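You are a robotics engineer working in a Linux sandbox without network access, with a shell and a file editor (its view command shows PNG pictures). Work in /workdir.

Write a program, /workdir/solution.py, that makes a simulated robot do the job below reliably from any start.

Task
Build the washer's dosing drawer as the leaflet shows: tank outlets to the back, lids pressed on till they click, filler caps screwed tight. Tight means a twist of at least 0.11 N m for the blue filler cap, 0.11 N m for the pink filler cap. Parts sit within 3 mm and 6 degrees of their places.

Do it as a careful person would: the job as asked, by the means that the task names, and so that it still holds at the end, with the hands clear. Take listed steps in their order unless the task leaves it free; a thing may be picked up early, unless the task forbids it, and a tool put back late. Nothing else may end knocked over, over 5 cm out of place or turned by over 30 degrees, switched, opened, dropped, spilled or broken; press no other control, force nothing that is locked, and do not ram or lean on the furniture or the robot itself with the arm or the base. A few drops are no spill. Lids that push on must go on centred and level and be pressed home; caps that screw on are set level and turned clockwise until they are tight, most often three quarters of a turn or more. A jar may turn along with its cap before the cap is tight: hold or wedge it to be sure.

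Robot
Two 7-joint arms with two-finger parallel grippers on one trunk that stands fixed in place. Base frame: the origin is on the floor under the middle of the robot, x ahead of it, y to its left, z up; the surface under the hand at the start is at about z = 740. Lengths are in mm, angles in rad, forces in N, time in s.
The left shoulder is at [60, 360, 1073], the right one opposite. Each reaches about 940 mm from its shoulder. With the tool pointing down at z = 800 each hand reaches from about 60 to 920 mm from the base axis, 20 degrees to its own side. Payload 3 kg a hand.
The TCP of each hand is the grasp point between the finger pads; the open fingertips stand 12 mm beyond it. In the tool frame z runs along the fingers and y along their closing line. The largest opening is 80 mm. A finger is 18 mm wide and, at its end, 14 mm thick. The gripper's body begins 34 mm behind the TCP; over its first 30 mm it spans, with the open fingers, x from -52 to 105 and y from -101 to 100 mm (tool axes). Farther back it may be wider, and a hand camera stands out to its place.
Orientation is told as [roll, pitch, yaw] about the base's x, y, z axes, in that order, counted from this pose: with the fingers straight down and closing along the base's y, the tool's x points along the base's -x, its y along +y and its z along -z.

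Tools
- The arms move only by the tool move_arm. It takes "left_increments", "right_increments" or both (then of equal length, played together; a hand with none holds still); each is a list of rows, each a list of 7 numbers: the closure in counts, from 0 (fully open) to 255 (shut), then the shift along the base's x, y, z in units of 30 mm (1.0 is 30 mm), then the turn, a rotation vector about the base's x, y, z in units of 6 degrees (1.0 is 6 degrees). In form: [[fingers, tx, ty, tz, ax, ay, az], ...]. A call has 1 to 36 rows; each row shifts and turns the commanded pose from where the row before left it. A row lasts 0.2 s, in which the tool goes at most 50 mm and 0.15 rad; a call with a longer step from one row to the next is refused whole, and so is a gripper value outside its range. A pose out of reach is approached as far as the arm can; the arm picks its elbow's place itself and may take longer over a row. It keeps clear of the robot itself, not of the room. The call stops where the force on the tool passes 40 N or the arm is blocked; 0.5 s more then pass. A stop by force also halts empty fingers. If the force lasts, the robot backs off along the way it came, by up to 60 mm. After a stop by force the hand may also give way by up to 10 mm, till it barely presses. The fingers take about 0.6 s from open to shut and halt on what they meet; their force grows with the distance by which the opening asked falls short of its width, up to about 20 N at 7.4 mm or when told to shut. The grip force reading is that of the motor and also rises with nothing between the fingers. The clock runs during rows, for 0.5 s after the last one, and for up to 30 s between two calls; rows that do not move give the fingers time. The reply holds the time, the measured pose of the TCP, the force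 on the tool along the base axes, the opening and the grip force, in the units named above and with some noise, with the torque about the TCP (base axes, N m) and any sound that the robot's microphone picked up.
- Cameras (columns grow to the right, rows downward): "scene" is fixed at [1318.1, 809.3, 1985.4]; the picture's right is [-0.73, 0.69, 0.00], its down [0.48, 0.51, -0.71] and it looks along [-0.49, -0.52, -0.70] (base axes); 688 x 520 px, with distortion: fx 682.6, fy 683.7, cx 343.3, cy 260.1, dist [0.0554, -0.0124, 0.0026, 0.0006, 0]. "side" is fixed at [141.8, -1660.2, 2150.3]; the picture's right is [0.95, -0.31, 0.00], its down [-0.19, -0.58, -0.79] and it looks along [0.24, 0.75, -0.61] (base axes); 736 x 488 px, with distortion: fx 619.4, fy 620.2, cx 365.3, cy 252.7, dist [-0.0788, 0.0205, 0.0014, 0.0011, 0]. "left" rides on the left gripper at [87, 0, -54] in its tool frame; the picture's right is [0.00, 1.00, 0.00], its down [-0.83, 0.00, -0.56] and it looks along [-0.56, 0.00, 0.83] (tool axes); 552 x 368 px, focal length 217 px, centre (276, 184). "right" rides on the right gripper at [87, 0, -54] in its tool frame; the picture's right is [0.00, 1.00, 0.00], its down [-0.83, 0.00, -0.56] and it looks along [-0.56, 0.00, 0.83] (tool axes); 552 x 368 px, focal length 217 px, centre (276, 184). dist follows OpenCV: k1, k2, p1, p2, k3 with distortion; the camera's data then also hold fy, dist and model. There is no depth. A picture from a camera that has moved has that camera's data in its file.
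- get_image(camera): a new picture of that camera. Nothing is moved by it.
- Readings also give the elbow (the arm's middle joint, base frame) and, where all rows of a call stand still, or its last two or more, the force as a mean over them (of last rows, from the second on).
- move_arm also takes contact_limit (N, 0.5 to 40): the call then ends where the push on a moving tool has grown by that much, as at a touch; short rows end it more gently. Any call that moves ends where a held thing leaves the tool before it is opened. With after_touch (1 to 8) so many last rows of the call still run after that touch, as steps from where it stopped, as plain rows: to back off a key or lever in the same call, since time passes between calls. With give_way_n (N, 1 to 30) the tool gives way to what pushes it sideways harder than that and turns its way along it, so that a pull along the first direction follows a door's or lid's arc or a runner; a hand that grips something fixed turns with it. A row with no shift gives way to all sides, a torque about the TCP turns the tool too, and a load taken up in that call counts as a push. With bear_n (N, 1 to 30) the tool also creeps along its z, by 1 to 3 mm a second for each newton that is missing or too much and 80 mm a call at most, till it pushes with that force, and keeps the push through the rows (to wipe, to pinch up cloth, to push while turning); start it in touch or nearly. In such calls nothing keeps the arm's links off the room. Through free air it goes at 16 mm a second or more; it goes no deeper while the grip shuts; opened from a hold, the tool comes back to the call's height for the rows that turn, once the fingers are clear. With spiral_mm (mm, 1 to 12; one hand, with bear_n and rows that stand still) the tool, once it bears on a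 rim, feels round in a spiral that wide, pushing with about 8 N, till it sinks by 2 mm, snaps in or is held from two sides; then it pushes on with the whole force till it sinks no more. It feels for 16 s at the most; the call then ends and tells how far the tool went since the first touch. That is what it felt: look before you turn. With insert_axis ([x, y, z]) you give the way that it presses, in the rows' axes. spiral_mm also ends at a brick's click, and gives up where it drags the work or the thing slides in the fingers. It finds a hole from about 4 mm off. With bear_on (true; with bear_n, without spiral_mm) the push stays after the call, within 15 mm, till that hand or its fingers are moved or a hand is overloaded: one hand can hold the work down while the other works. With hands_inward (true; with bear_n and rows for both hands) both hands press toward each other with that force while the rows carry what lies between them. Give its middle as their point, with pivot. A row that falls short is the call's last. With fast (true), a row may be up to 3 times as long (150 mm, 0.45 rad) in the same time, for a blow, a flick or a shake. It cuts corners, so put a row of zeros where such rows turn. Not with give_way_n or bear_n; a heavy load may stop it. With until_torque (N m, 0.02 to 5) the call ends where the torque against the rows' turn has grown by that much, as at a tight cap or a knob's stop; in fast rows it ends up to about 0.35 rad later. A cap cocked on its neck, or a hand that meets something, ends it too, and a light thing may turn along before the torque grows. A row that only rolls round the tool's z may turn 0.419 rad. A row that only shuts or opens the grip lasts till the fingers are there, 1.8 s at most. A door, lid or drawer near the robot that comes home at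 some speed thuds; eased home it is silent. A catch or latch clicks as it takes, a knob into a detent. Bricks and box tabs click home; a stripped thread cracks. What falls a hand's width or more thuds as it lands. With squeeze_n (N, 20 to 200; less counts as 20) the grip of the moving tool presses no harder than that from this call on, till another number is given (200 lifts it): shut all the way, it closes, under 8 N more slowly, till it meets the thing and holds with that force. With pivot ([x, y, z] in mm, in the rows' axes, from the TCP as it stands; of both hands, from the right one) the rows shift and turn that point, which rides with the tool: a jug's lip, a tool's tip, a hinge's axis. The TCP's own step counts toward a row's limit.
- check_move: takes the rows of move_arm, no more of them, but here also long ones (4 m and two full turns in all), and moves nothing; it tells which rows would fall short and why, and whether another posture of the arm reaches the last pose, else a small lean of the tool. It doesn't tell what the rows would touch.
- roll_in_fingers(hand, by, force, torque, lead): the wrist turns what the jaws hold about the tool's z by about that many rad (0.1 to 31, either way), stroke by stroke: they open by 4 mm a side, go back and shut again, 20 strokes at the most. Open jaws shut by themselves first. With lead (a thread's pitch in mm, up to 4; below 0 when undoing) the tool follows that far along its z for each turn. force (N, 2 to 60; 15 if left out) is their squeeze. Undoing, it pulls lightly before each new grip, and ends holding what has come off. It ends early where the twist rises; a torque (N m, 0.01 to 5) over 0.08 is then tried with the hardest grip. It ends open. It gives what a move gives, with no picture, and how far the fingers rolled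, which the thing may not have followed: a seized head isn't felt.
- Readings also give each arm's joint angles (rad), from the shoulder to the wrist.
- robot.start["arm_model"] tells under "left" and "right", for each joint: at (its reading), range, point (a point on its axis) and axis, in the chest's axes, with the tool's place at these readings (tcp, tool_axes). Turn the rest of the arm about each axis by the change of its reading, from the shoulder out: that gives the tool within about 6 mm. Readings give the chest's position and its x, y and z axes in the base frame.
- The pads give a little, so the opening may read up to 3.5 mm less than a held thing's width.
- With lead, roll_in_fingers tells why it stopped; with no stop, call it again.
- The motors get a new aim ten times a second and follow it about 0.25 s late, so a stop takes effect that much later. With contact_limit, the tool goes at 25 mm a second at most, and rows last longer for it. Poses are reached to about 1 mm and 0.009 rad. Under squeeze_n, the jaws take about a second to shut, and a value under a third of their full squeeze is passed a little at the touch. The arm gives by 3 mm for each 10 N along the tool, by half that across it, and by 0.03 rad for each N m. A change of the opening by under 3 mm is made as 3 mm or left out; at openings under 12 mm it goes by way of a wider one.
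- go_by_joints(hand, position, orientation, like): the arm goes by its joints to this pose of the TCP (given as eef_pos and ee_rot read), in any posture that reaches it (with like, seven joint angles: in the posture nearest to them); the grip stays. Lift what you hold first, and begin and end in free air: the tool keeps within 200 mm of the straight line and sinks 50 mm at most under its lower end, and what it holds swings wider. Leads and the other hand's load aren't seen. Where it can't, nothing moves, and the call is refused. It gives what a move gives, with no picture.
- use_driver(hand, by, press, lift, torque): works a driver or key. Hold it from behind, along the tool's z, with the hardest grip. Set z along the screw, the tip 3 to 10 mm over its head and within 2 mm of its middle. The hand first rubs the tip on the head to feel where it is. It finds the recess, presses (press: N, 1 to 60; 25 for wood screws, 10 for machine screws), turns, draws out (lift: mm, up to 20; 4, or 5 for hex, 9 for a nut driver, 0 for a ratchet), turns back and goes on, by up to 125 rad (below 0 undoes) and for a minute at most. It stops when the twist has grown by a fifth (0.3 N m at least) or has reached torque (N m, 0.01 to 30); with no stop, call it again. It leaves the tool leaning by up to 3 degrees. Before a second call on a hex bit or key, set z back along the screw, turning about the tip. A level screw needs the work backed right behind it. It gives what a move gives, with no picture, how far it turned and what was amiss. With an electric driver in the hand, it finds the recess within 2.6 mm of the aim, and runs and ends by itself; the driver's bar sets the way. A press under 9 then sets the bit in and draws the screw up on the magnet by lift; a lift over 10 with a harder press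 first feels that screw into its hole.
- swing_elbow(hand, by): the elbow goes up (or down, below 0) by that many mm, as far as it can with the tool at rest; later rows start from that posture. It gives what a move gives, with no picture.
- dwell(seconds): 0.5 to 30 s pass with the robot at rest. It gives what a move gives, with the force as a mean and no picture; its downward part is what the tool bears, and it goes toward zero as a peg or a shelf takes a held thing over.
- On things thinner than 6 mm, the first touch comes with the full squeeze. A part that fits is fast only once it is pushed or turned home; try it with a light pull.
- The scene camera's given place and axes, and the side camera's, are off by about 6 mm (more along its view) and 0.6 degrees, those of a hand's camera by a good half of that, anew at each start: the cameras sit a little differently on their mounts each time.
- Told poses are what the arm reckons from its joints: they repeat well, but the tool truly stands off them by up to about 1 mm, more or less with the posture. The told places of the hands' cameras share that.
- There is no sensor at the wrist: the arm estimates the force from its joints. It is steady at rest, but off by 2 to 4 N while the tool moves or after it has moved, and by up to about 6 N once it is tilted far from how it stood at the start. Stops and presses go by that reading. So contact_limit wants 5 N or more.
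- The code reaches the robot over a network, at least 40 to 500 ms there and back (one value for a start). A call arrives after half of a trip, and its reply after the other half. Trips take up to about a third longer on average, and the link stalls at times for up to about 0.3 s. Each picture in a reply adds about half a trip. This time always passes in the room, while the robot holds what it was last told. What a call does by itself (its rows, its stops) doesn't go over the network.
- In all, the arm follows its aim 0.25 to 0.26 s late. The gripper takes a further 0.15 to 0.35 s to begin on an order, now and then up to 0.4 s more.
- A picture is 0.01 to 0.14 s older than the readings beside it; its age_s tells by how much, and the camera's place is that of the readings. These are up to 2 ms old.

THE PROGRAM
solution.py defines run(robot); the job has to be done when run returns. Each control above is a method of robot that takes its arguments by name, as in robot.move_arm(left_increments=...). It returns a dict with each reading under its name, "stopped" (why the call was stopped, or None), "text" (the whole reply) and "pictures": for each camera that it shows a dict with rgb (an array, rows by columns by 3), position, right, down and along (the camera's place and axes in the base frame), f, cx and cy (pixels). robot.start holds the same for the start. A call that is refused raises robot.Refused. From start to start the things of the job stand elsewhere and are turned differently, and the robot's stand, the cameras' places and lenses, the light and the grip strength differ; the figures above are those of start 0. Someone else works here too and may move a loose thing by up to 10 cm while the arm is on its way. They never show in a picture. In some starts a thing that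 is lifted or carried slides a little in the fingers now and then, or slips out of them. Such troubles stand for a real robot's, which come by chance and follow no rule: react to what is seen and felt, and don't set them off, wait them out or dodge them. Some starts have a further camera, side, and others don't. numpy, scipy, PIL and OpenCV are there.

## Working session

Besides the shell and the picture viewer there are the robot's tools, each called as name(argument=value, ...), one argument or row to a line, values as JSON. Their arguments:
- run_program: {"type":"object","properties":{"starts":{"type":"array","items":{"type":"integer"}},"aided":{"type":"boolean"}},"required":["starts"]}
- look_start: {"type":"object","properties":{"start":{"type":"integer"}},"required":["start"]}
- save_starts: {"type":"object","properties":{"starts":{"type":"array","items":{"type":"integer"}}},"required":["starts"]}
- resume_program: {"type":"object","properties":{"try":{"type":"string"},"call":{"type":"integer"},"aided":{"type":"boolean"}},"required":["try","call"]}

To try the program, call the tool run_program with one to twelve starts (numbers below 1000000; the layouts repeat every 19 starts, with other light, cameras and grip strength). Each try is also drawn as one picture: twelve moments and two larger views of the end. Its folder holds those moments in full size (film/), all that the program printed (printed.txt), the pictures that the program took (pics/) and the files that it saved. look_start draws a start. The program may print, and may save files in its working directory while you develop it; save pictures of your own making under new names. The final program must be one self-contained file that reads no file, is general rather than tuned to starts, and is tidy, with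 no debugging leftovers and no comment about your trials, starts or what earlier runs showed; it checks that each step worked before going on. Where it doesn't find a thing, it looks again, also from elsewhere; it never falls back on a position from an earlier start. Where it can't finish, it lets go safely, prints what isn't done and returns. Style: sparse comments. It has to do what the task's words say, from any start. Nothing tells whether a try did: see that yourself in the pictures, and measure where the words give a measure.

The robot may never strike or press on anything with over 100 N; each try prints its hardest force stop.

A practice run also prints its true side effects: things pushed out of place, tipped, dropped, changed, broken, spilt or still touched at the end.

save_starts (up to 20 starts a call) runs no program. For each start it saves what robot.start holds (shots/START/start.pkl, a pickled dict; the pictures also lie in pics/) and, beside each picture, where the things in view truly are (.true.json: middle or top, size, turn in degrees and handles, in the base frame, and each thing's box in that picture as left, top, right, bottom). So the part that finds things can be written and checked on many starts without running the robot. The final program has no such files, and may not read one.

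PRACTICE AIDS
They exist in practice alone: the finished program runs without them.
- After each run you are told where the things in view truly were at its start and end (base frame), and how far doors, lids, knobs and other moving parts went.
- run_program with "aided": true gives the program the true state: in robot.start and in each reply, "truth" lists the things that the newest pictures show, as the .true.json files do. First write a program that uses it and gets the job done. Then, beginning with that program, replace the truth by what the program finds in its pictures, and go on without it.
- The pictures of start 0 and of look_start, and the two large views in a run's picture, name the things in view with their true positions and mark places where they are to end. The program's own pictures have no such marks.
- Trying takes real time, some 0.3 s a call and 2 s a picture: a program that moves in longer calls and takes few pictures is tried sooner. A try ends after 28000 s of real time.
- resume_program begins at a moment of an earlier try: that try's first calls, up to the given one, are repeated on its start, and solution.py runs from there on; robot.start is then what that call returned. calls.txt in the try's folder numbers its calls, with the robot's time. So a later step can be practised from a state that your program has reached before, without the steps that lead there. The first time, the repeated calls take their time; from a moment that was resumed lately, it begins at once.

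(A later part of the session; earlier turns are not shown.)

```bash
cd /workdir; cat w/src/c_hand.py w/src/d_parts.py
```

```text
# ---------------------------------------------------------------- moving

CAMERA = np.array([-87.0, 0.0, 54.0])
SIGHT = np.array([0.33, 0.0, -0.944])


def backed(pose, by):
    """The hand's pose drawn back as nearly upward as its jaws allow."""
    up = np.array([0, 0, 1.0]) - pose[2, 1] * pose[:3, 1]
    return frame(*(by * up / norm(up))) @ pose


def hand_shapes(pose, opening):
    return [(finger_shape(round(opening)), pose), (PALM, pose)]


def room(pose, opening, things):
    """Least gap between a hand at this pose and the things."""
    return min([gap_between(*piece, *thing) for thing in things for piece in hand_shapes(pose, opening)] + [20])


class Hand:
    def __init__(self, robot, side):
        self.robot, self.side = robot, side
        self.sign = 1 if side == 'left' else -1
        start = robot.start
        self.shoulder = start['chest position'] + np.dot(start['arm_model'][side]['point'][0], start['chest axes'])
        self.mount, self.clarity = np.eye(4), 1.0
        self.closure = 0.0
        self.load = self.hold = self.seen_hold = self.width = None
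        self.heard = ''
        self.note(start)
        self.goal = self.pose

    def note(self, reply):
        roll, pitch, yaw = np.degrees(reply[self.side + '_ee_rot'])
        self.pose = frame(*reply[self.side + '_eef_pos'], yaw, pitch, roll)
        self.opening = reply[self.side + '_opening']
        self.torque = reply[self.side + '_wrist_torque'][2]
        self.stopped = reply['stopped']
        self.heard += ''.join(line for line in reply['text'].splitlines() if line.startswith('heard'))
        if self.load:
            part = self.load
            part.pose = self.pose @ inv(self.hold)
            if 'left the' in (self.stopped or '') or self.opening < 0.4 * self.width:
                self.load, self.goal = None, self.pose
                raise Trouble(f'the {part.name} slipped out of the fingers')

    def free_yaw(self, pose):
        """The yaw at which the last joint is in the middle of its range."""
        way = pose[:3, 3] - self.shoulder
        return np.degrees(np.arctan2(way[1], way[0])) - 45 * self.sign

    def yaw(self, pose):
        return wrap(heading(pose), self.free_yaw(pose))

    def stretch(self, pose):
        """Distance from shoulder to wrist; the arm is straight at 719."""
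        way = carry(pose, np.array([0, 0, 207])) - self.shoulder
        along = way @ pose[:3, 2]
        return np.hypot(along, norm(way - along * pose[:3, 2]) - 88)

    def reaches(self, pose):
        return 300 < self.stretch(pose) < 706 and abs(self.yaw(pose) - self.free_yaw(pose)) < 150

    def play(self, rows, **options):
        """Runs rows of (shift, turn); tells whether they ran to their end."""
        for first in range(0, len(rows), 36):
            batch = rows[first:first + 36]
            scaled = [[self.closure, *(row[:3] / 30), *(row[3:] / 6)] for row in batch]
            self.note(self.robot.move_arm(**{self.side + '_increments': np.array(scaled).tolist()}, **options))
            if self.stopped:
                self.goal = self.pose
                return False
            for row in batch:
                place = self.goal[:3, 3] + row[:3]
                self.goal = twist(row) @ self.goal
                self.goal[:3, 3] = place
        return True

    def move(self, *path, stride=40, **options):
        """Goes straight from pose to pose, turning the way that the wrist allows."""
        poses = [self.goal]
        for target in path:
            ends = [np.r_[p[:3, 3], untwist(frame(yaw=-self.yaw(p)) @ p)[3:], self.yaw(p)] for p in (poses[-1], target)]
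            way = ends[1] - ends[0]
            count = int(np.ceil(max(norm(way[:3]) / stride, (norm(way[3:6]) + abs(way[6])) / 8) - 0.002))
            for share in np.arange(1, count + 1) / max(count, 1):
                now = ends[0] + share * way
                poses.append(frame(*now[:3], now[6]) @ twist(np.r_[0, 0, 0, now[3:6]]))
        rows = [np.r_[b[:3, 3] - a[:3, 3], untwist(b @ inv(a))[3:]] for a, b in zip(poses, poses[1:])]
        return self.play(rows, **options)

    def go(self, *path, stride=40, within=2.5):
        """Moves through free air and makes sure of arriving."""
        for _ in range(3):
            if not self.move(*path, stride=stride):
                raise Trouble(f'the {self.side} hand was stopped: {self.stopped}')
            miss = untwist(inv(path[-1]) @ self.pose)
            if norm(miss[:3]) < within and norm(miss[3:]) < 1.2:
                self.goal = self.goal @ twist(0.7 * miss)
                return
            self.goal, path = self.pose, path[-1:]
        raise Trouble(f'the {self.side} hand does not get there')

    def feel(self, target, force=8, stride=4):
        """Moves gently till it touches; tells whether the way was free."""
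        return self.move(target, stride=stride, contact_limit=force)

    def jaws(self, opening, **options):
        self.closure = float(np.clip(255 * (1 - opening / 80), 0, 255))
        self.play([np.zeros(6)], **options)

    def twist(self, steps, angle):
        """Turns clockwise step by step; gives the mean torque, since single readings are rough."""
        torques = []
        for _ in range(steps):
            self.play([np.array([0, 0, 0, 0, 0, -angle / 2])] * 2)
            torques.append(self.torque)
        return np.mean(torques)

    def roll(self, **options):
        reply = self.robot.roll_in_fingers(hand=self.side, **options)
        self.note(reply)
        self.goal = self.pose
        return abs(reply['fingers rolled'])

    def look(self):
        return View(self.robot.get_image(camera=self.side)['pictures'][self.side], self)

    def aimed(self, point, offset, yaw):
        """A pose that brings this offset from the TCP to the point, leaning and keeping back as the reach asks."""
        way = point - self.shoulder
        bearing = np.degrees(np.arctan2(way[1], way[0]))
        for short, pitch in itertools.product(range(0, 300, 20), range(0, -45, -5)):
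            pose = frame(yaw=bearing, pitch=pitch) @ frame(yaw=yaw - bearing)
            pose[:3, 3] = point - carry(pose, offset) - short * frame(yaw=bearing)[:3, 0]
            if self.stretch(pose) < 695:
                break
        return pose
# ---------------------------------------------------------------- the parts and where they are

WORKSPACE = (400, 1040, -640, 640)
ANY_WAY = range(0, 360, 15)
FLAT_RESTS = [(0, 0), (90, 0), (0, 90), (-90, 0), (0, -90), (180, 0)]
Match = namedtuple('Match', 'evidence merit pose')
LEANING_RESTS = [rest for angle in (22, 45, 68, -22, -45, -68) for rest in ((angle, 0), (0, angle))]


class Part:
    """A part of the drawer.

    seat: its place on the parent; entry: how far over the seat it begins to engage; sign: the
    side whose tray holds it; grips, spare_grips: (hand pose on the part, width between the pads),
    the spare ones for a part that has fallen over; sure: the edge match that shows it seated.
    """

    def __init__(self, name, shape, grips, parent=None, seat=(0, 0, 0), entry=0.0, sign=0,
                 spare_grips=(), reversible=False, sure=0.45):
        self.name, self.shape, self.grips, self.spare_grips = name, shape.sampled(), grips, spare_grips
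        self.parent, self.entry, self.sign, self.sure = parent, entry, sign, sure
        self.seat = frame(*seat)
        self.in_tub = parent.in_tub @ self.seat if parent else np.eye(4)
        self.flips = [np.eye(4)] + [frame(z=self.shape.height, roll=180)] * reversible
        self.pose = None
        self.seated = parent is None
        self.done = self.fast = self.misfit = False
        self.turned = 0.0
        self.blocked = []

    def most_like(self, pose, other):
        """Of the poses that look the same as this one, the one that is turned most like the other."""
        pose = max((pose @ flip for flip in self.flips), key=lambda twin: twin[:3, 2] @ other[:3, 2])
        step = (0.01, 360, 180)[self.shape.turns]
        return pose @ frame(yaw=step * round(heading(inv(pose) @ other) / step))

    def low_end(self, hold):
        """The flip that names the held end of a reversible part its bottom."""
        return min(self.flips, key=lambda flip: (flip @ hold)[2, 3])

    def rests(self, angles):
        """Those of the (pitch, roll) that differ for this part, as poses on a floor at height 0."""
        poses = [frame(pitch=pitch, roll=roll) for pitch, roll in angles
                 if (self.shape.turns == 1 or min(pitch, roll) >= 0) and (self.shape.turns or not roll)
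                 and (pitch < 180 or len(self.flips) == 1)]
        return [raised(pose, -self.shape.bottom(pose)) for pose in poses]


def from_above(width, places, yaws=(90, -90)):
    return [(frame(*place, yaw), width) for place in places for yaw in yaws]


def from_below(width, places, yaws=(90, -90)):
    return [(frame(*place, yaw, 180), width) for place in places for yaw in yaws]


def from_aside(width, places, yaws, spins=(0,)):
    return [(frame(yaw=yaw) @ frame(*place, 0, -90) @ frame(yaw=spin), width)
            for place in places for yaw in yaws for spin in spins]


def around(pose, reach):
    x, y = pose[:2, 3]
    return x - reach, x + reach, y - reach, y + reach


class Bench:
    """The parts in the leaflet's order, and what is known of their places."""

    def __init__(self):
        self.tub = Part('tub', TUB, from_above(3, [(x, y, 34) for x in (-31.6, 31.6) for y in (10, 45, -48)])
                        + from_above(3, [(x, y, 34) for x in (-90.3, 90.3) for y in (0, 45, -45)])
                        + from_above(3, [(0, -67.3, 34), (0, 67.3, 36)], (0, 180)))
        self.flap = Part('gel flap', FLAP, from_above(59, [(0, 0, 47)])
                         + from_above(6, [(x, 0, 41) for x in (0, -18, 18)], (0, 180)), self.tub, (0, -19, 4), 31, -1,
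                         from_aside(59, [(-10.5, 0, 13)], (90, -90)) + from_aside(48, [(-10.5, 0, 24)], (90, -90), (90, -90)), True)
        self.tanks, self.floats, self.tubes, self.lids, self.caps = [], [], [], [], []
        for name, colour, sign in (('blue', BLUE, 1), ('pink', PINK, -1)):
            tank = Part(f'{name} tank', tank_shape(colour), from_above(54, [(0, y, 51) for y in (3, 15, -10, 30, -25)]),
                        self.tub, (-61 * sign, 0, 4), 33, sign,
                        from_aside(60, [(-20, y, 30) for y in (-30, 30)], (0, 180), (90, -90))
                        + from_below(54, [(0, y, 7) for y in (-30, 30)]))
            lid = Part(f'{name} lid', lid_shape(colour), from_above(54, [(0, y, 17.5) for y in (0, 12, -12, 26, -26)])
                       + from_above(23.6, [(0, 0, 27)], ANY_WAY), tank, (0, 0, 56.4), 4, sign, from_below(54, [(0, y, 1) for y in (-28, 28)]), sure=0.55)
            self.tanks.append(tank)
            self.lids.append(lid)
            self.floats.append(Part(f'float of the {name} tank', FLOAT, from_above(26, [(0, 0, 14.5), (0, 0, 21)], ANY_WAY),
                                    tank, (0, -32, 4), 48, sign, from_aside(26, [(-6, 0, -2)], ANY_WAY), True))
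            self.tubes.append(Part(f'filter tube of the {name} tank', TUBE, from_above(16, [(0, 0, 42), (0, 0, 50)], ANY_WAY),
                                   tank, (0, 36, 4), 20, sign, from_aside(16, [(-5.5, 0, 12), (-9, 0, 12)], ANY_WAY)
                                   + from_aside(48, [(-6, 0, 24)], ANY_WAY, (90, -90)), True, 0.34))
            self.caps.append(Part(f'{name} filler cap', cap_shape(colour), from_above(32, [(0, 0, 14.5), (0, 0, 21)], ANY_WAY),
                                  lid, (0, 0, 13.6), 10, sign,
                                  from_aside(32, [(-6, 0, -3)], ANY_WAY) + from_below(32, [(0, 0, -2)], ANY_WAY)))
        self.front = Part('drawer front', FRONT, from_above(14, [(0, 0, 64)], (0, 180)), self.tub, (0, -88.2, 0), 24, 1,
                          from_aside(68, [(-8, 0, 34)], (90, -90), (90, -90))
                          + from_aside(68, [(-85, 0, 34)], (0, 180), (90, -90)), sure=0.55)
        self.order = [self.flap, *self.tanks, self.floats[0], self.tubes[0], self.floats[1], self.tubes[1],
                      *self.lids, *self.caps, self.front]
        self.parts = [self.tub] + self.order
        self.trays, self.fixtures, self.wholes = {}, {}, {}

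    def things(self, *but):
        """Shapes and poses of all things whose place is known."""
        for part in self.order:
            if part.seated:
                part.pose = self.tub.pose @ part.in_tub
        return ([(part.shape, part.pose) for part in self.parts if part.pose is not None and part not in but]
                + [(RIM, tray) for tray in self.trays.values()] + list(self.fixtures.items()))

    def members(self, part):
        return [p for p in self.parts if p.seated] if part is self.tub else [part]

    def whole(self, part):
        """The part's shape; for the tub, with all that has been put into it."""
        members = tuple(self.members(part))
        if len(members) == 1:
            return part.shape
        if members not in self.wholes:
            self.wholes[members] = joined([(p.shape, p.in_tub[:3, 3]) for p in members]).sampled()
        return self.wholes[members]

    def floor(self, pose):
        on_tray = any((np.abs((inv(tray) @ pose)[:2, 3]) < 130).all() for tray in self.trays.values())
        return TRAY if on_tray else TABLE

    def seat(self, part):
        return self.tub.pose @ part.in_tub

    def least_merit(self, part):
        return 0.33 if len(self.members(part)) > 1 else 0.42

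    def find(self, part, views, area, slack=2.5):
        """Looks for the part, resting as it did before, and notes its pose; tells whether it shows."""
        shape, others = self.whole(part), self.things(*self.members(part))
        before = frame(z=TABLE if part is self.tub else TRAY) if part.pose is None else part.pose
        guesses = [pose for _, pose in scan(shape, frame(*-before[:2, 3]) @ before, views, area, 6 if shape.radius < 40 else 3)]
        if shape.turns == 1 and tilt(before) < 10:
            guesses += [guess @ frame(yaw=180) for guess in guesses]
        best, score = None, self.least_merit(part)
        for guess in guesses + [before] * (part.pose is not None):
            if guess is not before and any(gap_between(shape, guess, *other) < -3 for other in others if other[0] is not RIM):
                continue
            pose = fit(shape, lengthwise(shape, guess, views, others), views, slack_along(before, slack * ON_TABLE), others)
            merit = likeness(shape, pose, views, others) + 0.06 * (guess is before)
            if merit > score:
                best, score = pose, merit
        if best is not None:
            part.pose = part.most_like(best, before)
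        return best is not None

    def find_tray(self, tank, views):
        others = self.things()
        guesses = [pose @ frame(yaw=yaw) for _, pose in scan(RIM, frame(z=TABLE), views, around(tank.pose, 110), 3)
                   for yaw in (0, 90)]
        poses = [fit(RIM, guess, views, 2.5 * ON_TABLE, others) for guess in guesses]
        self.trays[tank.sign] = max(poses, key=lambda pose: edge_match(RIM, pose, views, others))

    def footing(self, shape, pose, others):
        """Gap between the shape and the nearest thing that could bear it; below zero if sunk into one."""
        bottom = shape.bottom(pose)
        return min([bottom - np.clip(bottom, TABLE, self.floor(pose))] + [gap_between(shape, pose, *other) for other in others])

    def settle(self, part, guess, views):
        """The match of the part near the guess, free to lie in any way."""
        shape, others = self.whole(part), self.things(*self.members(part))
        pose = lengthwise(shape, fit(shape, guess, views, (3, 3, 3, 6, 6, 4), others), views, others)
        pose = part.most_like(fit(shape, pose, views, (2, 2, 2, 3, 3, 2), others), np.eye(4))
        if not shape.turns:
            pose = pose @ frame(yaw=np.degrees(np.arctan2(pose[2, 1], pose[2, 0])))
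        merit = likeness(shape, pose, views, others)
        if tilt(pose) < 6 and abs(pose[2, 3] - self.floor(pose)) < 3:
            flat = fit(shape, frame(*pose[:2, 3], self.floor(pose), heading(pose)), views, ON_TABLE, others)
            merit, pose = max((merit, pose), (likeness(shape, flat, views, others) + 0.04, flat), key=lambda m: m[0])
        shown, unhidden = (sum(len(view.edges(shape, pose, things)[0]) for view in views) for things in (others, []))
        merit = merit * ramp(shown / (unhidden + 1), 0, 0.5) - 0.05 * max(0, abs(self.footing(shape, pose, others)) - 2.5)
        return Match(max(0, merit - 0.2) * shown ** 0.6, merit, pose)

    def trace(self, part, views, area, hints):
        """The likeliest way in which the part may have come to lie in the area."""
        shape, others = self.whole(part), self.things(*self.members(part))
        levels = {TABLE + 2} | {8 * round(other.top(pose) / 8) for other, pose in others}
        rests = part.rests(FLAT_RESTS + LEANING_RESTS)
        if part is self.tub:
            levels, rests = [TABLE], rests[:1]
        best = Match(0, 0, None)

        def better(guess):
            return max(best, self.settle(part, guess, views), key=lambda match: match.evidence)

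        for hint in hints:
            best = better(hint)
        for rest in rests:
            if best.merit > 0.55:
                break
            top = stencil(shape, rest)[:, 2].max()
            guesses = [guess for level in levels
                       for guess in scan(shape, raised(rest, 4 * round((level + top) / 4) - top), views, area, 5)]
            poses = (pose for _, pose in sorted(guesses, key=lambda guess: -guess[0]))
            for pose in itertools.islice((pose for pose in poses if abs(self.footing(shape, pose, others)) < 6.5), 4):
                best = better(pose)
        middle = shape.middle(np.eye(4))
        nudges = [twist(step) for step in np.random.default_rng(0).normal(0, (4, 4, 4, 8, 8, 8), (16, 6))]
        for turn in (frame(pitch=90), frame(yaw=180), frame(pitch=180), frame(roll=180)):
            if best.evidence:
                best = better(best.pose @ about(middle, turn))
        for nudge in nudges:
            if best.evidence and best.merit < 0.55:
                best = better(best.pose @ about(middle, nudge))
        return best

    def sits(self, part, views):
        """Whether the pictures show the part in its place; a lid that has not clicked has to be exact."""
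        distance, angle = (1.4, 1.2) if part.misfit else (2.5, 4)
        seat, others = self.seat(part), self.things(part)
        pose = fit(part.shape, lengthwise(part.shape, seat, views, others), views, (1.5, 1.5, 2, 1, 1, 1), others)
        step = untwist(inv(seat) @ pose) * (1, 1, 0.7, 1, 1, 1)
        return (norm(step[:3]) < distance and norm(step[3:]) < angle and likeness(part.shape, pose, views, others) > 0.18
                and (part.fast or edge_match(part.shape, pose, views, others) > part.sure))
```

```bash
cd /workdir; sed -n 1,330p w/src/e_job.py
```

```text
# ---------------------------------------------------------------- the job

MEETING = (600, 0, 950)
PITCH = 3
EASY_THREAD = 8.3  # rad that a cap runs on before it begins to seal
TIGHT = 0.11  # N m
Grip = namedtuple('Grip', 'hand at hold width opening')


class Job(Bench):
    def __init__(self, robot):
        super().__init__()
        self.setbacks = (Trouble, robot.Refused)
        self.hands = [Hand(robot, 'left'), Hand(robot, 'right')]
        self.dice = np.random.default_rng(0)

    def other(self, hand):
        return self.hands[hand is self.hands[0]]

    def nearest(self, point):
        return min(self.hands, key=lambda hand: norm(hand.shoulder - point))

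    # ------------------------------------------------------------ getting about

    def park(self, hand):
        self.travel(hand, frame(520, 400 * hand.sign, 1000))

    @staticmethod
    def parked(hand, pose):
        return hand.sign * pose[1, 3] > 380 and pose[2, 3] > 990

    def travel(self, hand, target):
        """Up, over all that stands on the table, and down to the target."""
        other = self.other(hand)
        if not self.parked(other, other.goal) and not self.parked(hand, target):
            self.park(other)
        top = max([TABLE + 76] + [shape.top(pose) for shape, pose in self.things(hand.load)])
        ends = []
        for pose in (hand.goal, target):
            pieces = hand_shapes(pose, 80) + ([(hand.load.shape, pose @ inv(hand.hold))] if hand.load else [])
            ends.append(backed(pose, max(0, top + 12 - min(shape.bottom(at) for shape, at in pieces))))
        if close(at_height(hand.goal, 0), at_height(target, 0), 12, 8):
            ends = [at_height(pose, max(hand.goal[2, 3], target[2, 3])) for pose in (hand.goal, target)]
        hand.go(*ends, target, stride=28 if hand.load else 45)

    def look_at(self, hand, point, distance, yaw):
        self.travel(hand, hand.aimed(np.array(point, float), CAMERA + distance * SIGHT, yaw))
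        return hand.look()

    def look_around(self, point, distance):
        """Three views of the point from different sides, by the nearer hand."""
        hand = self.nearest(point)
        return [self.look_at(hand, point, distance, yaw * hand.sign) for yaw in (70, -25, -120)]

    # ------------------------------------------------------------ finding things

    def survey(self, hand):
        """The hand looks over its side, learns how its camera sits and finds the things there."""
        tank = self.tanks[hand.sign < 0]
        half = (*WORKSPACE[:2], *sorted((-60 * hand.sign, WORKSPACE[3] * hand.sign)))
        hand.mount, hand.clarity, tank.pose = np.eye(4), 0.8, None
        hand.jaws(80)
        for x, y, distance in ((640, 280, 330), (700, 200, 280), (600, 200, 280), (720, 340, 280)):
            views = [self.look_at(hand, (x, y * hand.sign, TRAY), distance, 0)]
            if self.find(tank, views, half, 4):
                break
        else:
            raise Trouble(f'the {tank.name} was not found')
        centre = tank.pose[:3, 3] + (20, 50 * hand.sign, 0)
        views += [self.look_at(hand, centre, 290, yaw * hand.sign) for yaw in (70, -70)]
        tank.pose = calibrate(hand, views, tank.shape, tank.pose, 4)
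        views += [self.look_at(hand, tank.pose[:3, 3] + (0, 0, 40), 190, yaw * hand.sign) for yaw in (-110, -20, 70)]
        tank.pose = calibrate(hand, views, tank.shape, tank.pose, 1.5)
        hand.clarity = np.clip(hand.clarity * edge_match(tank.shape, tank.pose, views, []) / 0.75, 0.65, 1)
        singly = [fit(tank.shape, tank.pose, [view], 2 * ON_TABLE) for view in views]
        if sum(close(pose, tank.pose, 2, 1.5) and likeness(tank.shape, pose, [view], []) > 0.4
               for pose, view in zip(singly, views)) < 5:
            raise Trouble(f'the pictures of the {tank.name} do not agree')
        for part in sorted(self.order, key=lambda part: -part.shape.radius):
            if part.sign == hand.sign:
                self.find(part, views, half)
        self.find_tray(tank, views[:4])
        if self.flap.sign == hand.sign and self.flap.pose is not None:
            self.fixtures[HOLDER] = self.flap.pose
        return self.look_at(hand, tank.pose[:3, 3] + (30, -200 * hand.sign, 0), 290, 0)

    def discounted(self, views, part):
        for view in views:
            view.layers.clear()
            view.discount(self.things(*self.members(part)))
        return views

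    def search(self, part):
        """Looks for the part however it lies, first where it was last, then over the whole bench."""
        trays = [tray[:2, 3] for tray in self.trays.values()]
        middle = np.mean(trays, axis=0)
        last = part.pose[:2, 3] if part.pose is not None else self.trays[part.sign][:2, 3] if part.sign else middle
        places = [middle + (x, y) for x in (-90, 80) for y in range(-400, 401, 200)]
        for x, y in [last] + sorted(places, key=lambda place: norm(place - last)):
            views = self.look_around((x, y, TRAY + 20), 260)
            for other in [self.tub] + [p for p in self.order if not p.seated]:
                if other is not part and other.pose is not None and norm(other.pose[:2, 3] - (x, y)) < 170:
                    self.find(other, views, around(other.pose, 115 if other is self.tub else 40))
            if part.parent and self.sits(part, views):
                part.pose = self.seat(part)
                return
            hints = [pose for pose in (part.pose, part.parent and self.seat(part)) if pose is not None]
            _, merit, pose = self.trace(part, self.discounted(views, part), around(frame(x, y), 140), hints)
            if merit > 0.27:
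                views = self.look_around(part.shape.middle(pose), 180 + part.shape.radius / 2)
                _, merit, pose = self.trace(part, self.discounted(views, part), around(pose, 30), [pose])
                if merit > self.least_merit(part):
                    part.pose = pose
                    return
        raise Trouble(f'the {part.name} was not found')

    def find_tub(self, views):
        if not self.find(self.tub, views, around(self.tub.pose, 115), 2):
            self.tub.done = False
            raise Trouble('the tub is not where it was')

    # ------------------------------------------------------------ taking hold

    def goals(self, part):
        """The poses that count as the part's place."""
        return [self.seat(part) @ frame(yaw=yaw) for yaw in (ANY_WAY, [0], [0, 180])[part.shape.turns]]

    def handles(self, part):
        """The part's grips; a tub with tanks in it is taken by these."""
        held = [p for p in self.lids if p.seated] or [p for p in self.tanks if p.seated]
        if part is self.tub and held:
            return [(p.in_tub @ grip, width) for p in held for grip, width in p.grips]
        return part.grips

    @staticmethod
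    def leaned(grips, leans):
        """The grips turned about their closing lines, as (cost, hold, width)."""
        for (grip, width), lean in itertools.product(grips, leans):
            hold = grip @ frame(z=9 * np.sin(np.radians(abs(lean))) - 12, pitch=lean) @ frame(z=12)
            yield abs(lean) / 4 + norm(grip[:2, 3]) / 12 + abs(grip[2, 3] - grips[0][0][2, 3]) / 3, hold, width

    @staticmethod
    def tipped(part, hold, tip):
        """The part's pose once the closing jaws have tipped it over its bottom edge."""
        if not tip:
            return part.pose
        base = frame(*part.pose[:3, 3], heading(part.pose @ hold))
        points = carry(inv(base) @ part.pose, part.shape.points)
        edge = (points[points[:, 2] < 2, 1] * np.sign(tip)).min() * np.sign(tip)
        return base @ frame(y=edge, roll=tip) @ frame(y=-edge) @ inv(base) @ part.pose

    def choose_grip(self, part, holds, penalty):
        """The grip with the best room and reach, or None; penalty(hand, hold, width) rates what comes after."""
        others = self.things(*self.members(part))
        options = []
        for tip in (0, 7, -7, 11, -11, 15, -15, 20, -20)[:9 if tilt(part.pose) < 1 else 1]:
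            if options and tip > 0:
                break
            for hand, (cost, hold, width) in itertools.product(self.hands, holds):
                pose = self.tipped(part, hold, tip) @ hold
                need = width + 2 * hold[2, 3] * np.sin(np.radians(abs(tip)))
                if tilt(pose) < 56 and need < 73 and hand.reaches(pose) and hand.reaches(backed(pose, 60)):
                    cost += tilt(pose) / 10 + max(0, hand.stretch(pose) - 685) / 8 + abs(hand.yaw(pose) + 20 * hand.sign) / 90
                    cost += max(0, -hand.sign * pose[1, 3]) / 60
                    cost += sum(6 * (close(old, pose, 15, 25) or close(old @ frame(yaw=180), pose, 15, 25)) for old in part.blocked)
                    options.append((cost, hand, pose, hold, width, need))
        best, least = None, 60
        for cost, hand, pose, hold, width, need in sorted(options, key=lambda option: option[0]):
            if cost > least:
                break
            cost += penalty(hand, hold, width)
            for spare in (14, 7):
                if cost + (14 - spare) / 5 < least:
                    gap = min(room(pose, need + spare, others), gap_between(PALM, pose, self.whole(part), part.pose) + 4)
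                    sunk = max(self.floor(pose) - shape.bottom(pose) for shape, _ in hand_shapes(pose, need + spare))
                    total = cost + (14 - spare) / 5 + max(0, 7 - gap) + 4 * max(0, 1 - gap) + 5 * max(0, sunk)
                    if total < least:
                        best, least = Grip(hand, inv(part.pose) @ pose, hold, width, min(80, need + spare)), total
        return best

    def drag(self, part):
        """Draws a part that offers no grip a little way along under the fingertips."""
        middle = part.shape.middle(part.pose)
        hand = self.nearest(middle)
        aim = (self.trays[hand.sign] if part.parent else self.tub_spot())[:2, 3] + self.dice.uniform((-70, -50), (-10, 50))
        way = frame(*(aim - middle[:2]) * 60 / norm(aim - middle[:2]))
        others = self.things(*self.members(part))
        poses = [hand.aimed(middle, np.array([0, 0, -12]), yaw * hand.sign) for yaw in range(-120, 60, 30)]
        pose = max(poses, key=lambda pose: room(pose, 0, others))
        hand.jaws(0)
        self.travel(hand, at_height(pose, part.shape.top(part.pose) + 35))
        hand.feel(pose, 7, 3)
        hand.feel(way @ raised(hand.goal, -2), 15, 4)
        part.pose = way @ part.pose

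    def pick(self, part, choose):
        """Lines a hand up over the part by sight and takes it; choose() gives the grip."""
        for _ in range(6):
            grip, before = choose(), part.pose
            if not grip:
                self.drag(part)
                raise Trouble(f'the {part.name} could not be gripped where it was')
            hand, others = grip.hand, self.things(*self.members(part))
            hover = backed(before @ grip.at, 50)
            if part.shape.slender and tilt(before) < 30:
                hover = min((hover @ frame(0, aside, 30) for aside in (-35, 35)), key=hand.stretch)
            while room(hover, 80, others) < 6:
                hover = backed(hover, 8)
            hand.jaws(80)
            self.travel(hand, hover)
            if not self.find(part, [hand.look()], around(before, 115), 1.5):
                raise Trouble(f'the {part.name} is not where it was')
            if close(before, part.pose, 4, 4):
                break
        else:
            raise Trouble(f'the {part.name} does not keep still')
        target = part.pose @ grip.at
        hand.jaws(grip.opening)
        hand.go(backed(target, 32))
        if not hand.feel(target, 8, 5) and not close(hand.pose, target, 3, 5):
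            hand.feel(target, 8, 3)
        if not close(hand.pose, target, 3, 5):
            part.blocked.append(target)
            raise Trouble(f'the hand met something beside the {part.name}')
        self.grasp(part, grip, target)
        return hand

    def grasp(self, part, grip, target):
        hand = grip.hand
        hand.jaws(0)
        if not max(1.5, grip.width - 4) < hand.opening < grip.width + 2.5:
            part.blocked.append(target)
            raise Trouble(f'the {part.name} is not properly between the fingers')
        hand.load, hand.width = part, hand.opening
        hand.hold = hand.seen_hold = grip.hold @ twist(untwist(inv(target) @ hand.pose) * (1, 0, 1, 0, 1, 0))
        if part is not self.tub:
            hand.seen_hold = self.in_hand(hand, [hand.look()], 1.2, 1.2)[1]

    def take(self, part, goals):
        """Picks the part up so that it can be set down upright, best at one of the goals."""
        holds = self.leaned(self.handles(part), (0, -7, 7, -14, 14, -22, 22, -33, 33, -44, 44))
        holds = [(cost, hold, width) for cost, hold, width in holds if PALM.bottom(hold) > 2]

        def choose():
            return self.choose_grip(part, holds, lambda hand, hold, _: 12 * all(not hand.reaches(g @ hold) for g in goals))

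        if (tilt(part.pose) > 70 and part in self.tubes) or (tilt(part.pose) > 30 and not choose()):
            return self.take_up_fallen(part)
        return self.pick(part, choose)

    def take_up_fallen(self, part):
        """One hand takes the fallen part, and it goes from hand to hand till one has it in the right way."""
        spares = [(flip @ grip, width) for flip in part.flips for grip, width in part.spare_grips]
        holds = list(self.leaned(spares, (0, -15, 15, -30, 30)))
        hand = self.pick(part, lambda: self.choose_grip(part, holds, lambda *grip: self.relay(part, *grip)[0]))
        flip = part.low_end(hand.hold)
        hand.hold, hand.seen_hold = flip @ hand.hold, flip @ hand.seen_hold
        _, steps = self.relay(part, hand, hand.hold, hand.width)
        if not steps:
            raise Trouble(f'the {part.name} needs another grip')
        self.travel(hand, at_height(hand.goal, MEETING[2]))
        for grip, meeting in steps:
            hand = self.hand_over(hand, grip, meeting)
        hand.go(frame(*hand.goal[:3, 3], hand.yaw(hand.goal)))
        return hand

    def relay(self, part, giver, hold, width, twice=True):
        """(Cost, handovers) that lead from this hold to a proper grip."""
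        hold = part.low_end(hold) @ hold
        for cost, *step in self.handovers(part, giver, hold, width, part.grips):
            return cost, [step]
        for cost, grip, meeting in itertools.islice(self.handovers(part, giver, hold, width, part.spare_grips), 3 * twice):
            more, steps = self.relay(part, grip.hand, grip.hold, grip.width, False)
            if steps:
                return cost + more + 8, [(grip, meeting)] + steps
        return 30, []

    def handovers(self, part, giver, hold, giver_width, grips):
        """Yields (cost, the other hand's grip, the part's pose as they meet); the long front stays upright."""
        taker, pieces = self.other(giver), hand_shapes(hold, giver_width)
        for cost, grip, width in sorted(self.leaned(grips, (0, -15, 15, -30, 30, -45, 45)), key=lambda option: option[0]):
            half = np.degrees(np.arccos(np.clip(hold[:3, 2] @ grip[:3, 2], -1, 1))) / 2
            giving, taking = (frame(yaw=-90 * hand.sign, pitch=-half)[:3] for hand in (giver, taker))
            meeting = frame(*MEETING)
            meeting[:3, :3] = Rotation.align_vectors(
                [giving[:, 2], taking[:, 2], giving[:, 0], (0, 0, 1)], [hold[:3, 2], grip[:3, 2], hold[:3, 0], (0, 0, 1)],
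                [1, 1, 0.01, 100 * (part is self.front)])[0].as_matrix()
            opening = min(80, width + 14)
            if (half > 25 and giver.reaches(meeting @ hold) and taker.reaches(meeting @ grip)
                    and room(grip, opening, pieces) > 4 and gap_between(PALM, grip, part.shape, np.eye(4)) > 3):
                yield cost / 2, Grip(taker, grip, grip, width, opening), meeting

    def hand_over(self, giver, grip, meeting):
        part, taker = giver.load, grip.hand
        giver.go(meeting @ giver.hold, stride=28)
        self.follow_slide(giver, [giver.look()])
        taker.jaws(grip.opening)
        over = giver.pose @ inv(giver.hold) @ grip.hold
        taker.go(over @ frame(z=130), over @ frame(z=45))
        pose = fit(part.shape, giver.pose @ inv(giver.hold), [taker.look()], (1.5, 1.5, 1.5, 1, 1, 1),
                   hand_shapes(giver.pose, giver.opening)[:1])
        target = pose @ grip.hold
        taker.go(target @ frame(z=34))
        if not taker.feel(target, 8, 4) and not close(taker.pose, target, 3, 5):
            raise Trouble(f'the hands met beside the {part.name}')
        self.grasp(part, grip, target)
        giver.load = None
        giver.jaws(giver.opening + 12)
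        giver.go(giver.goal @ frame(z=40), giver.goal @ frame(z=110), stride=20)
        self.park(giver)
        return taker

    def in_hand(self, hand, views, aside, down):
        """(Edge match, hold) as the pictures show it, if the part may have slid so far."""
        part, others = hand.load, self.things(hand.load)
        slack = slack_along(inv(hand.hold), (aside, 0.5, down, 0.5, 1.2 * aside, 0.7))
        pose = fit(part.shape, hand.pose @ inv(hand.seen_hold), views, slack, others)
        return edge_match(part.shape, pose, views, others), inv(pose) @ hand.pose

    def follow_slide(self, hand, views):
        """Renews the hold if the part has clearly slid; straight down is the likeliest way."""
        merits, holds = zip(*(self.in_hand(hand, views, *play) for play in ((0.25, 0.25), (0.25, 4), (2.5, 2.5), (5, 5))))
        best = np.argmax(np.subtract(merits, (0, 0.12, 0.22, 0.22)))
        if best:
            hand.hold = hand.hold @ inv(hand.seen_hold) @ holds[best]
            hand.seen_hold = holds[best]

    # ------------------------------------------------------------ letting go

    @staticmethod
```

```bash
cd /workdir; sed -n 330,620p w/src/e_job.py
```

```text
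    @staticmethod
    def let_go(hand, spare=9):
        hand.load = None
        hand.jaws(hand.opening + spare)
        hand.go(backed(hand.goal, 35))

    def put_down(self, hand):
        """Sets the held part on a free spot of a tray."""
        part, others = hand.load, self.things(hand.load)
        spot = at_height(part.pose, TABLE)
        if part is not self.tub:
            rest = np.eye(4) if tilt(hand.hold) < 50 else inv(hand.hold)
            rest = frame(*-rest[:2, 3], TRAY - TABLE - part.shape.bottom(rest)) @ rest
            steps = range(-90, 91, 30)
            spots = [tray @ frame(x, y, 0, yaw) @ rest for tray in self.trays.values()
                     for x, y, yaw in itertools.product(steps, steps, range(0, 360, 90))]

            def merit(spot):
                if not hand.reaches(spot @ hand.hold):
                    return -np.inf
                gap = min(gap_between(part.shape, spot, *other) for other in others)
                return min(gap, room(spot @ hand.hold, hand.opening + 10, others), 16) - norm(spot[:2, 3] - (600, 0)) / 50

            spot = max(spots, key=merit)
            self.travel(hand, raised(spot @ hand.hold, 90))
        for _ in range(2):
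            hand.feel(raised(spot @ hand.hold, -6), 8, 3)
        self.let_go(hand)
        part.pose = spot

    def regroup(self):
        """Leaves both hands empty and clear of everything."""
        for hand in sorted(self.hands, key=lambda hand: hand.load is not None):
            hand.goal = hand.pose
            if hand.load:
                self.put_down(hand)
            elif not self.parked(hand, hand.pose):
                hand.jaws(max(hand.opening + 6 * (hand.closure > 250), 80 * (1 - hand.closure / 255)))
                hand.move(hand.goal @ frame(z=45), stride=15)
            self.park(hand)
            hand.jaws(80)

    def give_up(self):
        with contextlib.suppress(*self.setbacks):
            self.regroup()
        for hand in self.hands:
            with contextlib.suppress(*self.setbacks):
                if hand.load:
                    hand.feel(at_height(hand.goal, TABLE), 8, 4)
                    self.let_go(hand)
        print('Not done:', ', '.join(part.name for part in self.parts if not part.done) or 'the last check')

    # ------------------------------------------------------------ the steps

    def tub_spot(self):
        """Between the trays, front towards the robot, and near enough for both hands."""
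        x, y = np.mean([tray[:2, 3] for tray in self.trays.values()], axis=0)
        for nearer in range(50, 110, 5):
            spot = frame(x - nearer, y, TABLE, -90)
            if all(hand.stretch(spot @ frame(-61 * hand.sign, 36, 60)) < 675 for hand in self.hands):
                break
        return spot

    def set_tub(self, tub):
        spot = self.tub_spot()
        if not close(tub.pose, spot, 25, 12) or tilt(tub.pose) > 1:
            hand = self.take(tub, [spot])
            lift = 14 if norm(hand.hold[:2, 3]) < 40 else 0.5
            over = frame(*spot[:3, 3], heading(tub.pose)) @ hand.hold
            hand.go(raised(hand.goal, lift), raised(over, lift), stride=15)
            end = spot @ hand.hold
            if hand.reaches(end):
                turn = hand.yaw(end) - hand.yaw(over)
                shares = np.linspace(1, 0, int(abs(turn) / 7.5) + 2)
                hand.go(*[raised(spot @ frame(yaw=-turn * share) @ hand.hold, lift) for share in shares])
            hand.feel(raised(hand.goal, -lift), 8, 2)
            self.let_go(hand, 14)
            tub.pose = frame(*tub.pose[:2, 3], TABLE, heading(tub.pose))
            self.find_tub([self.look_at(hand, tub.pose[:3, 3] + (0, 0, 20), 210, heading(hand.goal))])
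            if not close(tub.pose, spot, 25, 12):
                raise Trouble('the tub does not yet stand between the trays')

    def sight(self, hand, part):
        """From one picture, renews the hold on the part and gives the pose of its place."""
        views = [hand.look()]
        self.find_tub(views)
        others = self.things(part.parent)
        base = fit(part.parent.shape, part.parent.pose, views, ON_TABLE, others)
        self.follow_slide(hand, views)
        return base @ part.seat

    def place(self, hand, part):
        """Carries the held part over its place, lines it up by sight and lowers it in."""
        others = self.things(part)
        drop = max(0, 50.5 - hand.hold[2, 3]) if part in self.floats + self.tubes else 0
        way = part.entry - drop
        beyond = 0 if drop or part in self.lids else 6  # a lid that is pushed while held latches short of home
        ends = [end for end in (raised(goal, drop) @ hand.hold for goal in self.goals(part)) if hand.reaches(end)]
        if not ends:
            self.tub.done = close(self.tub.pose, self.tub_spot(), 25, 12)
            raise Trouble(f'the place of the {part.name} is out of reach')
        end = max(ends, key=lambda end: min(room(end, hand.opening + 6, others), 3) - abs(hand.yaw(end) + 30 * hand.sign) / 200)
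        if room(end, hand.opening, others) < -3:
            raise Trouble(f'the {part.name} needs another grip')
        seat = self.seat(part)
        spin = inv(seat) @ end @ inv(hand.hold)
        for probe in (0, 2, -2, 0, 4, -4):
            for _ in range(4):
                self.travel(hand, raised(seat @ spin @ hand.hold, way + 10))
                seat = self.sight(hand, part)
                if close(hand.goal, raised(seat @ spin @ hand.hold, way + 10), 2.5, 2):
                    break
            end = seat @ spin @ hand.hold
            end[:2, 3] += probe * frame(yaw=heading(end))[:2, 0]
            hand.go(raised(end, way + 6))
            hand.go(raised(end, way + 3))
            for force in (8, 12):
                hand.feel(raised(end, -beyond), force, 3)
                if hand.pose[2, 3] - end[2, 3] < (4 if drop else max(7, 0.4 * way)):
                    return
            hand.go(at_height(hand.goal, end[2, 3] + way + 10))
        raise Trouble(f'the {part.name} does not go in')

    def press(self, hand, lid):
        """Presses the lid home with a fingertip on either side of its neck."""
        tops = [self.seat(lid) @ frame(z=25.6, yaw=yaw) for yaw in (90, -90)]
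        top = min(tops, key=lambda top: abs(hand.yaw(top) - hand.yaw(hand.goal)))
        hand.jaws(38)
        self.travel(hand, raised(top, 12))
        for force in (22, 32):
            hand.feel(raised(top, -16), force, 2)
            hand.go(raised(top, 12))
            lid.fast = lid.fast or 'snap' in hand.heard
            if lid.fast:
                break
        lid.misfit = not lid.fast

    def steady(self, hand, lid):
        """Sets closed fingertips on the lid, leaning well away, so that the drawer cannot turn."""
        outward = np.sign(lid.in_tub[0, 3])
        poses = [self.seat(lid) @ frame(17 * outward, y, 28.6, 90 + 90 * outward, pitch) for pitch in (-48, -40) for y in (-45, 45)]
        others = self.things(*self.members(self.tub))
        pose = max(poses, key=lambda pose: min(room(pose, 0, others), 10) + 100 * hand.reaches(pose))
        hand.jaws(0)
        hand.go(at_height(hand.goal, 1000), pose @ frame(z=100), raised(pose, 10))
        if hand.feel(raised(pose, -8), 6, 2):
            raise Trouble(f'the fingers did not meet the {lid.name}')
        hand.move(raised(hand.goal, -10))

    @staticmethod
    def tighten(hand, start):
        """One slow stroke with a grip that slips before the lid would work loose; tells whether the cap is tight."""
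        hand.jaws(44)
        hand.go(start)
        idle = hand.twist(6, 2)
        hand.jaws(0, squeeze_n=23)
        hand.move(hand.goal @ frame(z=-0.5, yaw=-64))
        torque = hand.twist(6, 6) - idle
        held = hand.opening > 28
        hand.jaws(44, squeeze_n=200)
        return held and torque > TIGHT

    def screw(self, hand, cap):
        """Turns the cap clockwise till it is tight, while the other hand steadies the drawer."""
        helper = self.other(hand)
        target = frame(*cap.pose[:2, 3], self.seat(cap)[2, 3] + 20.5, hand.free_yaw(cap.pose) + 45)
        hand.jaws(44)
        self.travel(hand, raised(target, 30))
        self.steady(helper, self.lids[cap is self.caps[0]])
        hand.go(raised(target, 15))
        hand.feel(target, 8, 3)
        if cap.turned < EASY_THREAD - 0.5:
            cap.turned += hand.roll(by=EASY_THREAD - cap.turned, force=20, torque=0.2, lead=PITCH)
        if hand.stopped and cap.turned < 4:
            hand.roll(by=-cap.turned - 3, force=20, lead=-PITCH)
            cap.turned = 0.0
        else:
            cap.fast = any(self.tighten(hand, raised(target, -PITCH)) for _ in range(4))
        hand.jaws(44)
        hand.go(raised(hand.goal, 35))
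        helper.goal = helper.pose
        helper.go(raised(helper.goal, 15), raised(helper.goal, 15) @ frame(z=100))
        self.park(helper)
        if not cap.fast:
            raise Trouble(f'the {cap.name} is not tight')

    def check(self, hand, part):
        """Looks, if need be from more sides, whether the part really sits in its place."""
        top = carry(self.seat(part), np.array([0, 0, part.shape.height]))
        for yaw in (hand.yaw(hand.goal), -80 * hand.sign, 40 * hand.sign):
            views = [self.look_at(hand, top, 150 + part.shape.radius / 2, yaw)]
            if self.find(self.tub, views, around(self.tub.pose, 115), 2) and self.sits(part, views):
                return
        part.seated = part.done = False
        raise Trouble(f'the {part.name} does not sit in its place')

    def mount(self, part):
        """Puts the part in, unless it lies there already, and makes it fast."""
        seat = self.seat(part)
        step = untwist(inv(seat) @ part.most_like(part.pose, seat))
        there = norm(step[:2]) < 2.5 and abs(step[2]) < 3 and norm(step[3:]) < 4 and not part.misfit
        on_neck = part in self.caps and norm(step[:2]) < 3 and abs(step[2]) < 7 and norm(step[3:]) < 8
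        if there and (part.fast or part not in self.lids + self.caps):
            part.seated = True
            return
        hand = near_hand = self.hands[part.sign < 0]
        hand.heard = ''
        if not there and not on_neck:
            part.fast = part.misfit = False
            part.turned = 0.0
            hand = self.take(part, self.goals(part))
            hand.heard = ''
            self.place(hand, part)
            self.let_go(hand, 5 if part in self.floats + self.tubes else 9)
        if part in self.caps:
            hand = near_hand
            self.screw(hand, part)
        part.seated = True
        if part in self.lids:
            self.press(hand, part)
        self.check(hand, part)
        if part in self.caps and 'pop' in hand.heard:
            part.parent.fast = part.parent.done = False

    def inspect(self):
        """A last look at all that shows of the finished drawer."""
        hand = self.hands[0]
        views = [self.look_at(hand, carry(self.tub.pose, np.array([0, -20, 60])), 230, 0)]
        self.find_tub(views)
        for part in (self.flap, *self.lids, *self.caps, self.front):
            if not self.sits(part, views):
                self.check(hand, part)
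        for hand in self.hands:
            self.park(hand)

    def get_bearings(self):
        middle = []
        for hand in self.hands:
            for _ in range(4):
                try:
                    middle.append(self.survey(hand))
                    break
                except self.setbacks as setback:
                    print(f'Setback: {setback}.')
                    self.regroup()
            else:
                raise Trouble(f'the {hand.side} side of the bench could not be made out')
        self.find(self.tub, middle, (*WORKSPACE[:2], -300, 300))

    def build(self):
        """Takes the steps in order; after a setback, frees the hands and looks for the part anew."""
        self.get_bearings()
        setbacks, shaken = Counter(), False
        while True:
            part = next((part for part in self.parts if not part.done), None)
            try:
                if shaken:
                    self.regroup()
                if not part:
                    return self.inspect()
                if shaken or part.pose is None:
                    self.search(part)
                if part is self.tub:
                    self.set_tub(part)
                else:
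                    self.mount(part)
                part.done, shaken = True, False
            except self.setbacks as setback:
                print(f'Setback: {setback}.')
                if part and part.parent:
                    part.seated = False
                shaken = True
                setbacks[part] += 1
                if setbacks[part] > 6:
                    raise Trouble('too many setbacks') from setback


def run(robot):
    job = Job(robot)
    try:
        job.build()
        print('The drawer is built.')
    except job.setbacks as setback:
        print(f'Stopping: {setback}.')
        job.give_up()
```

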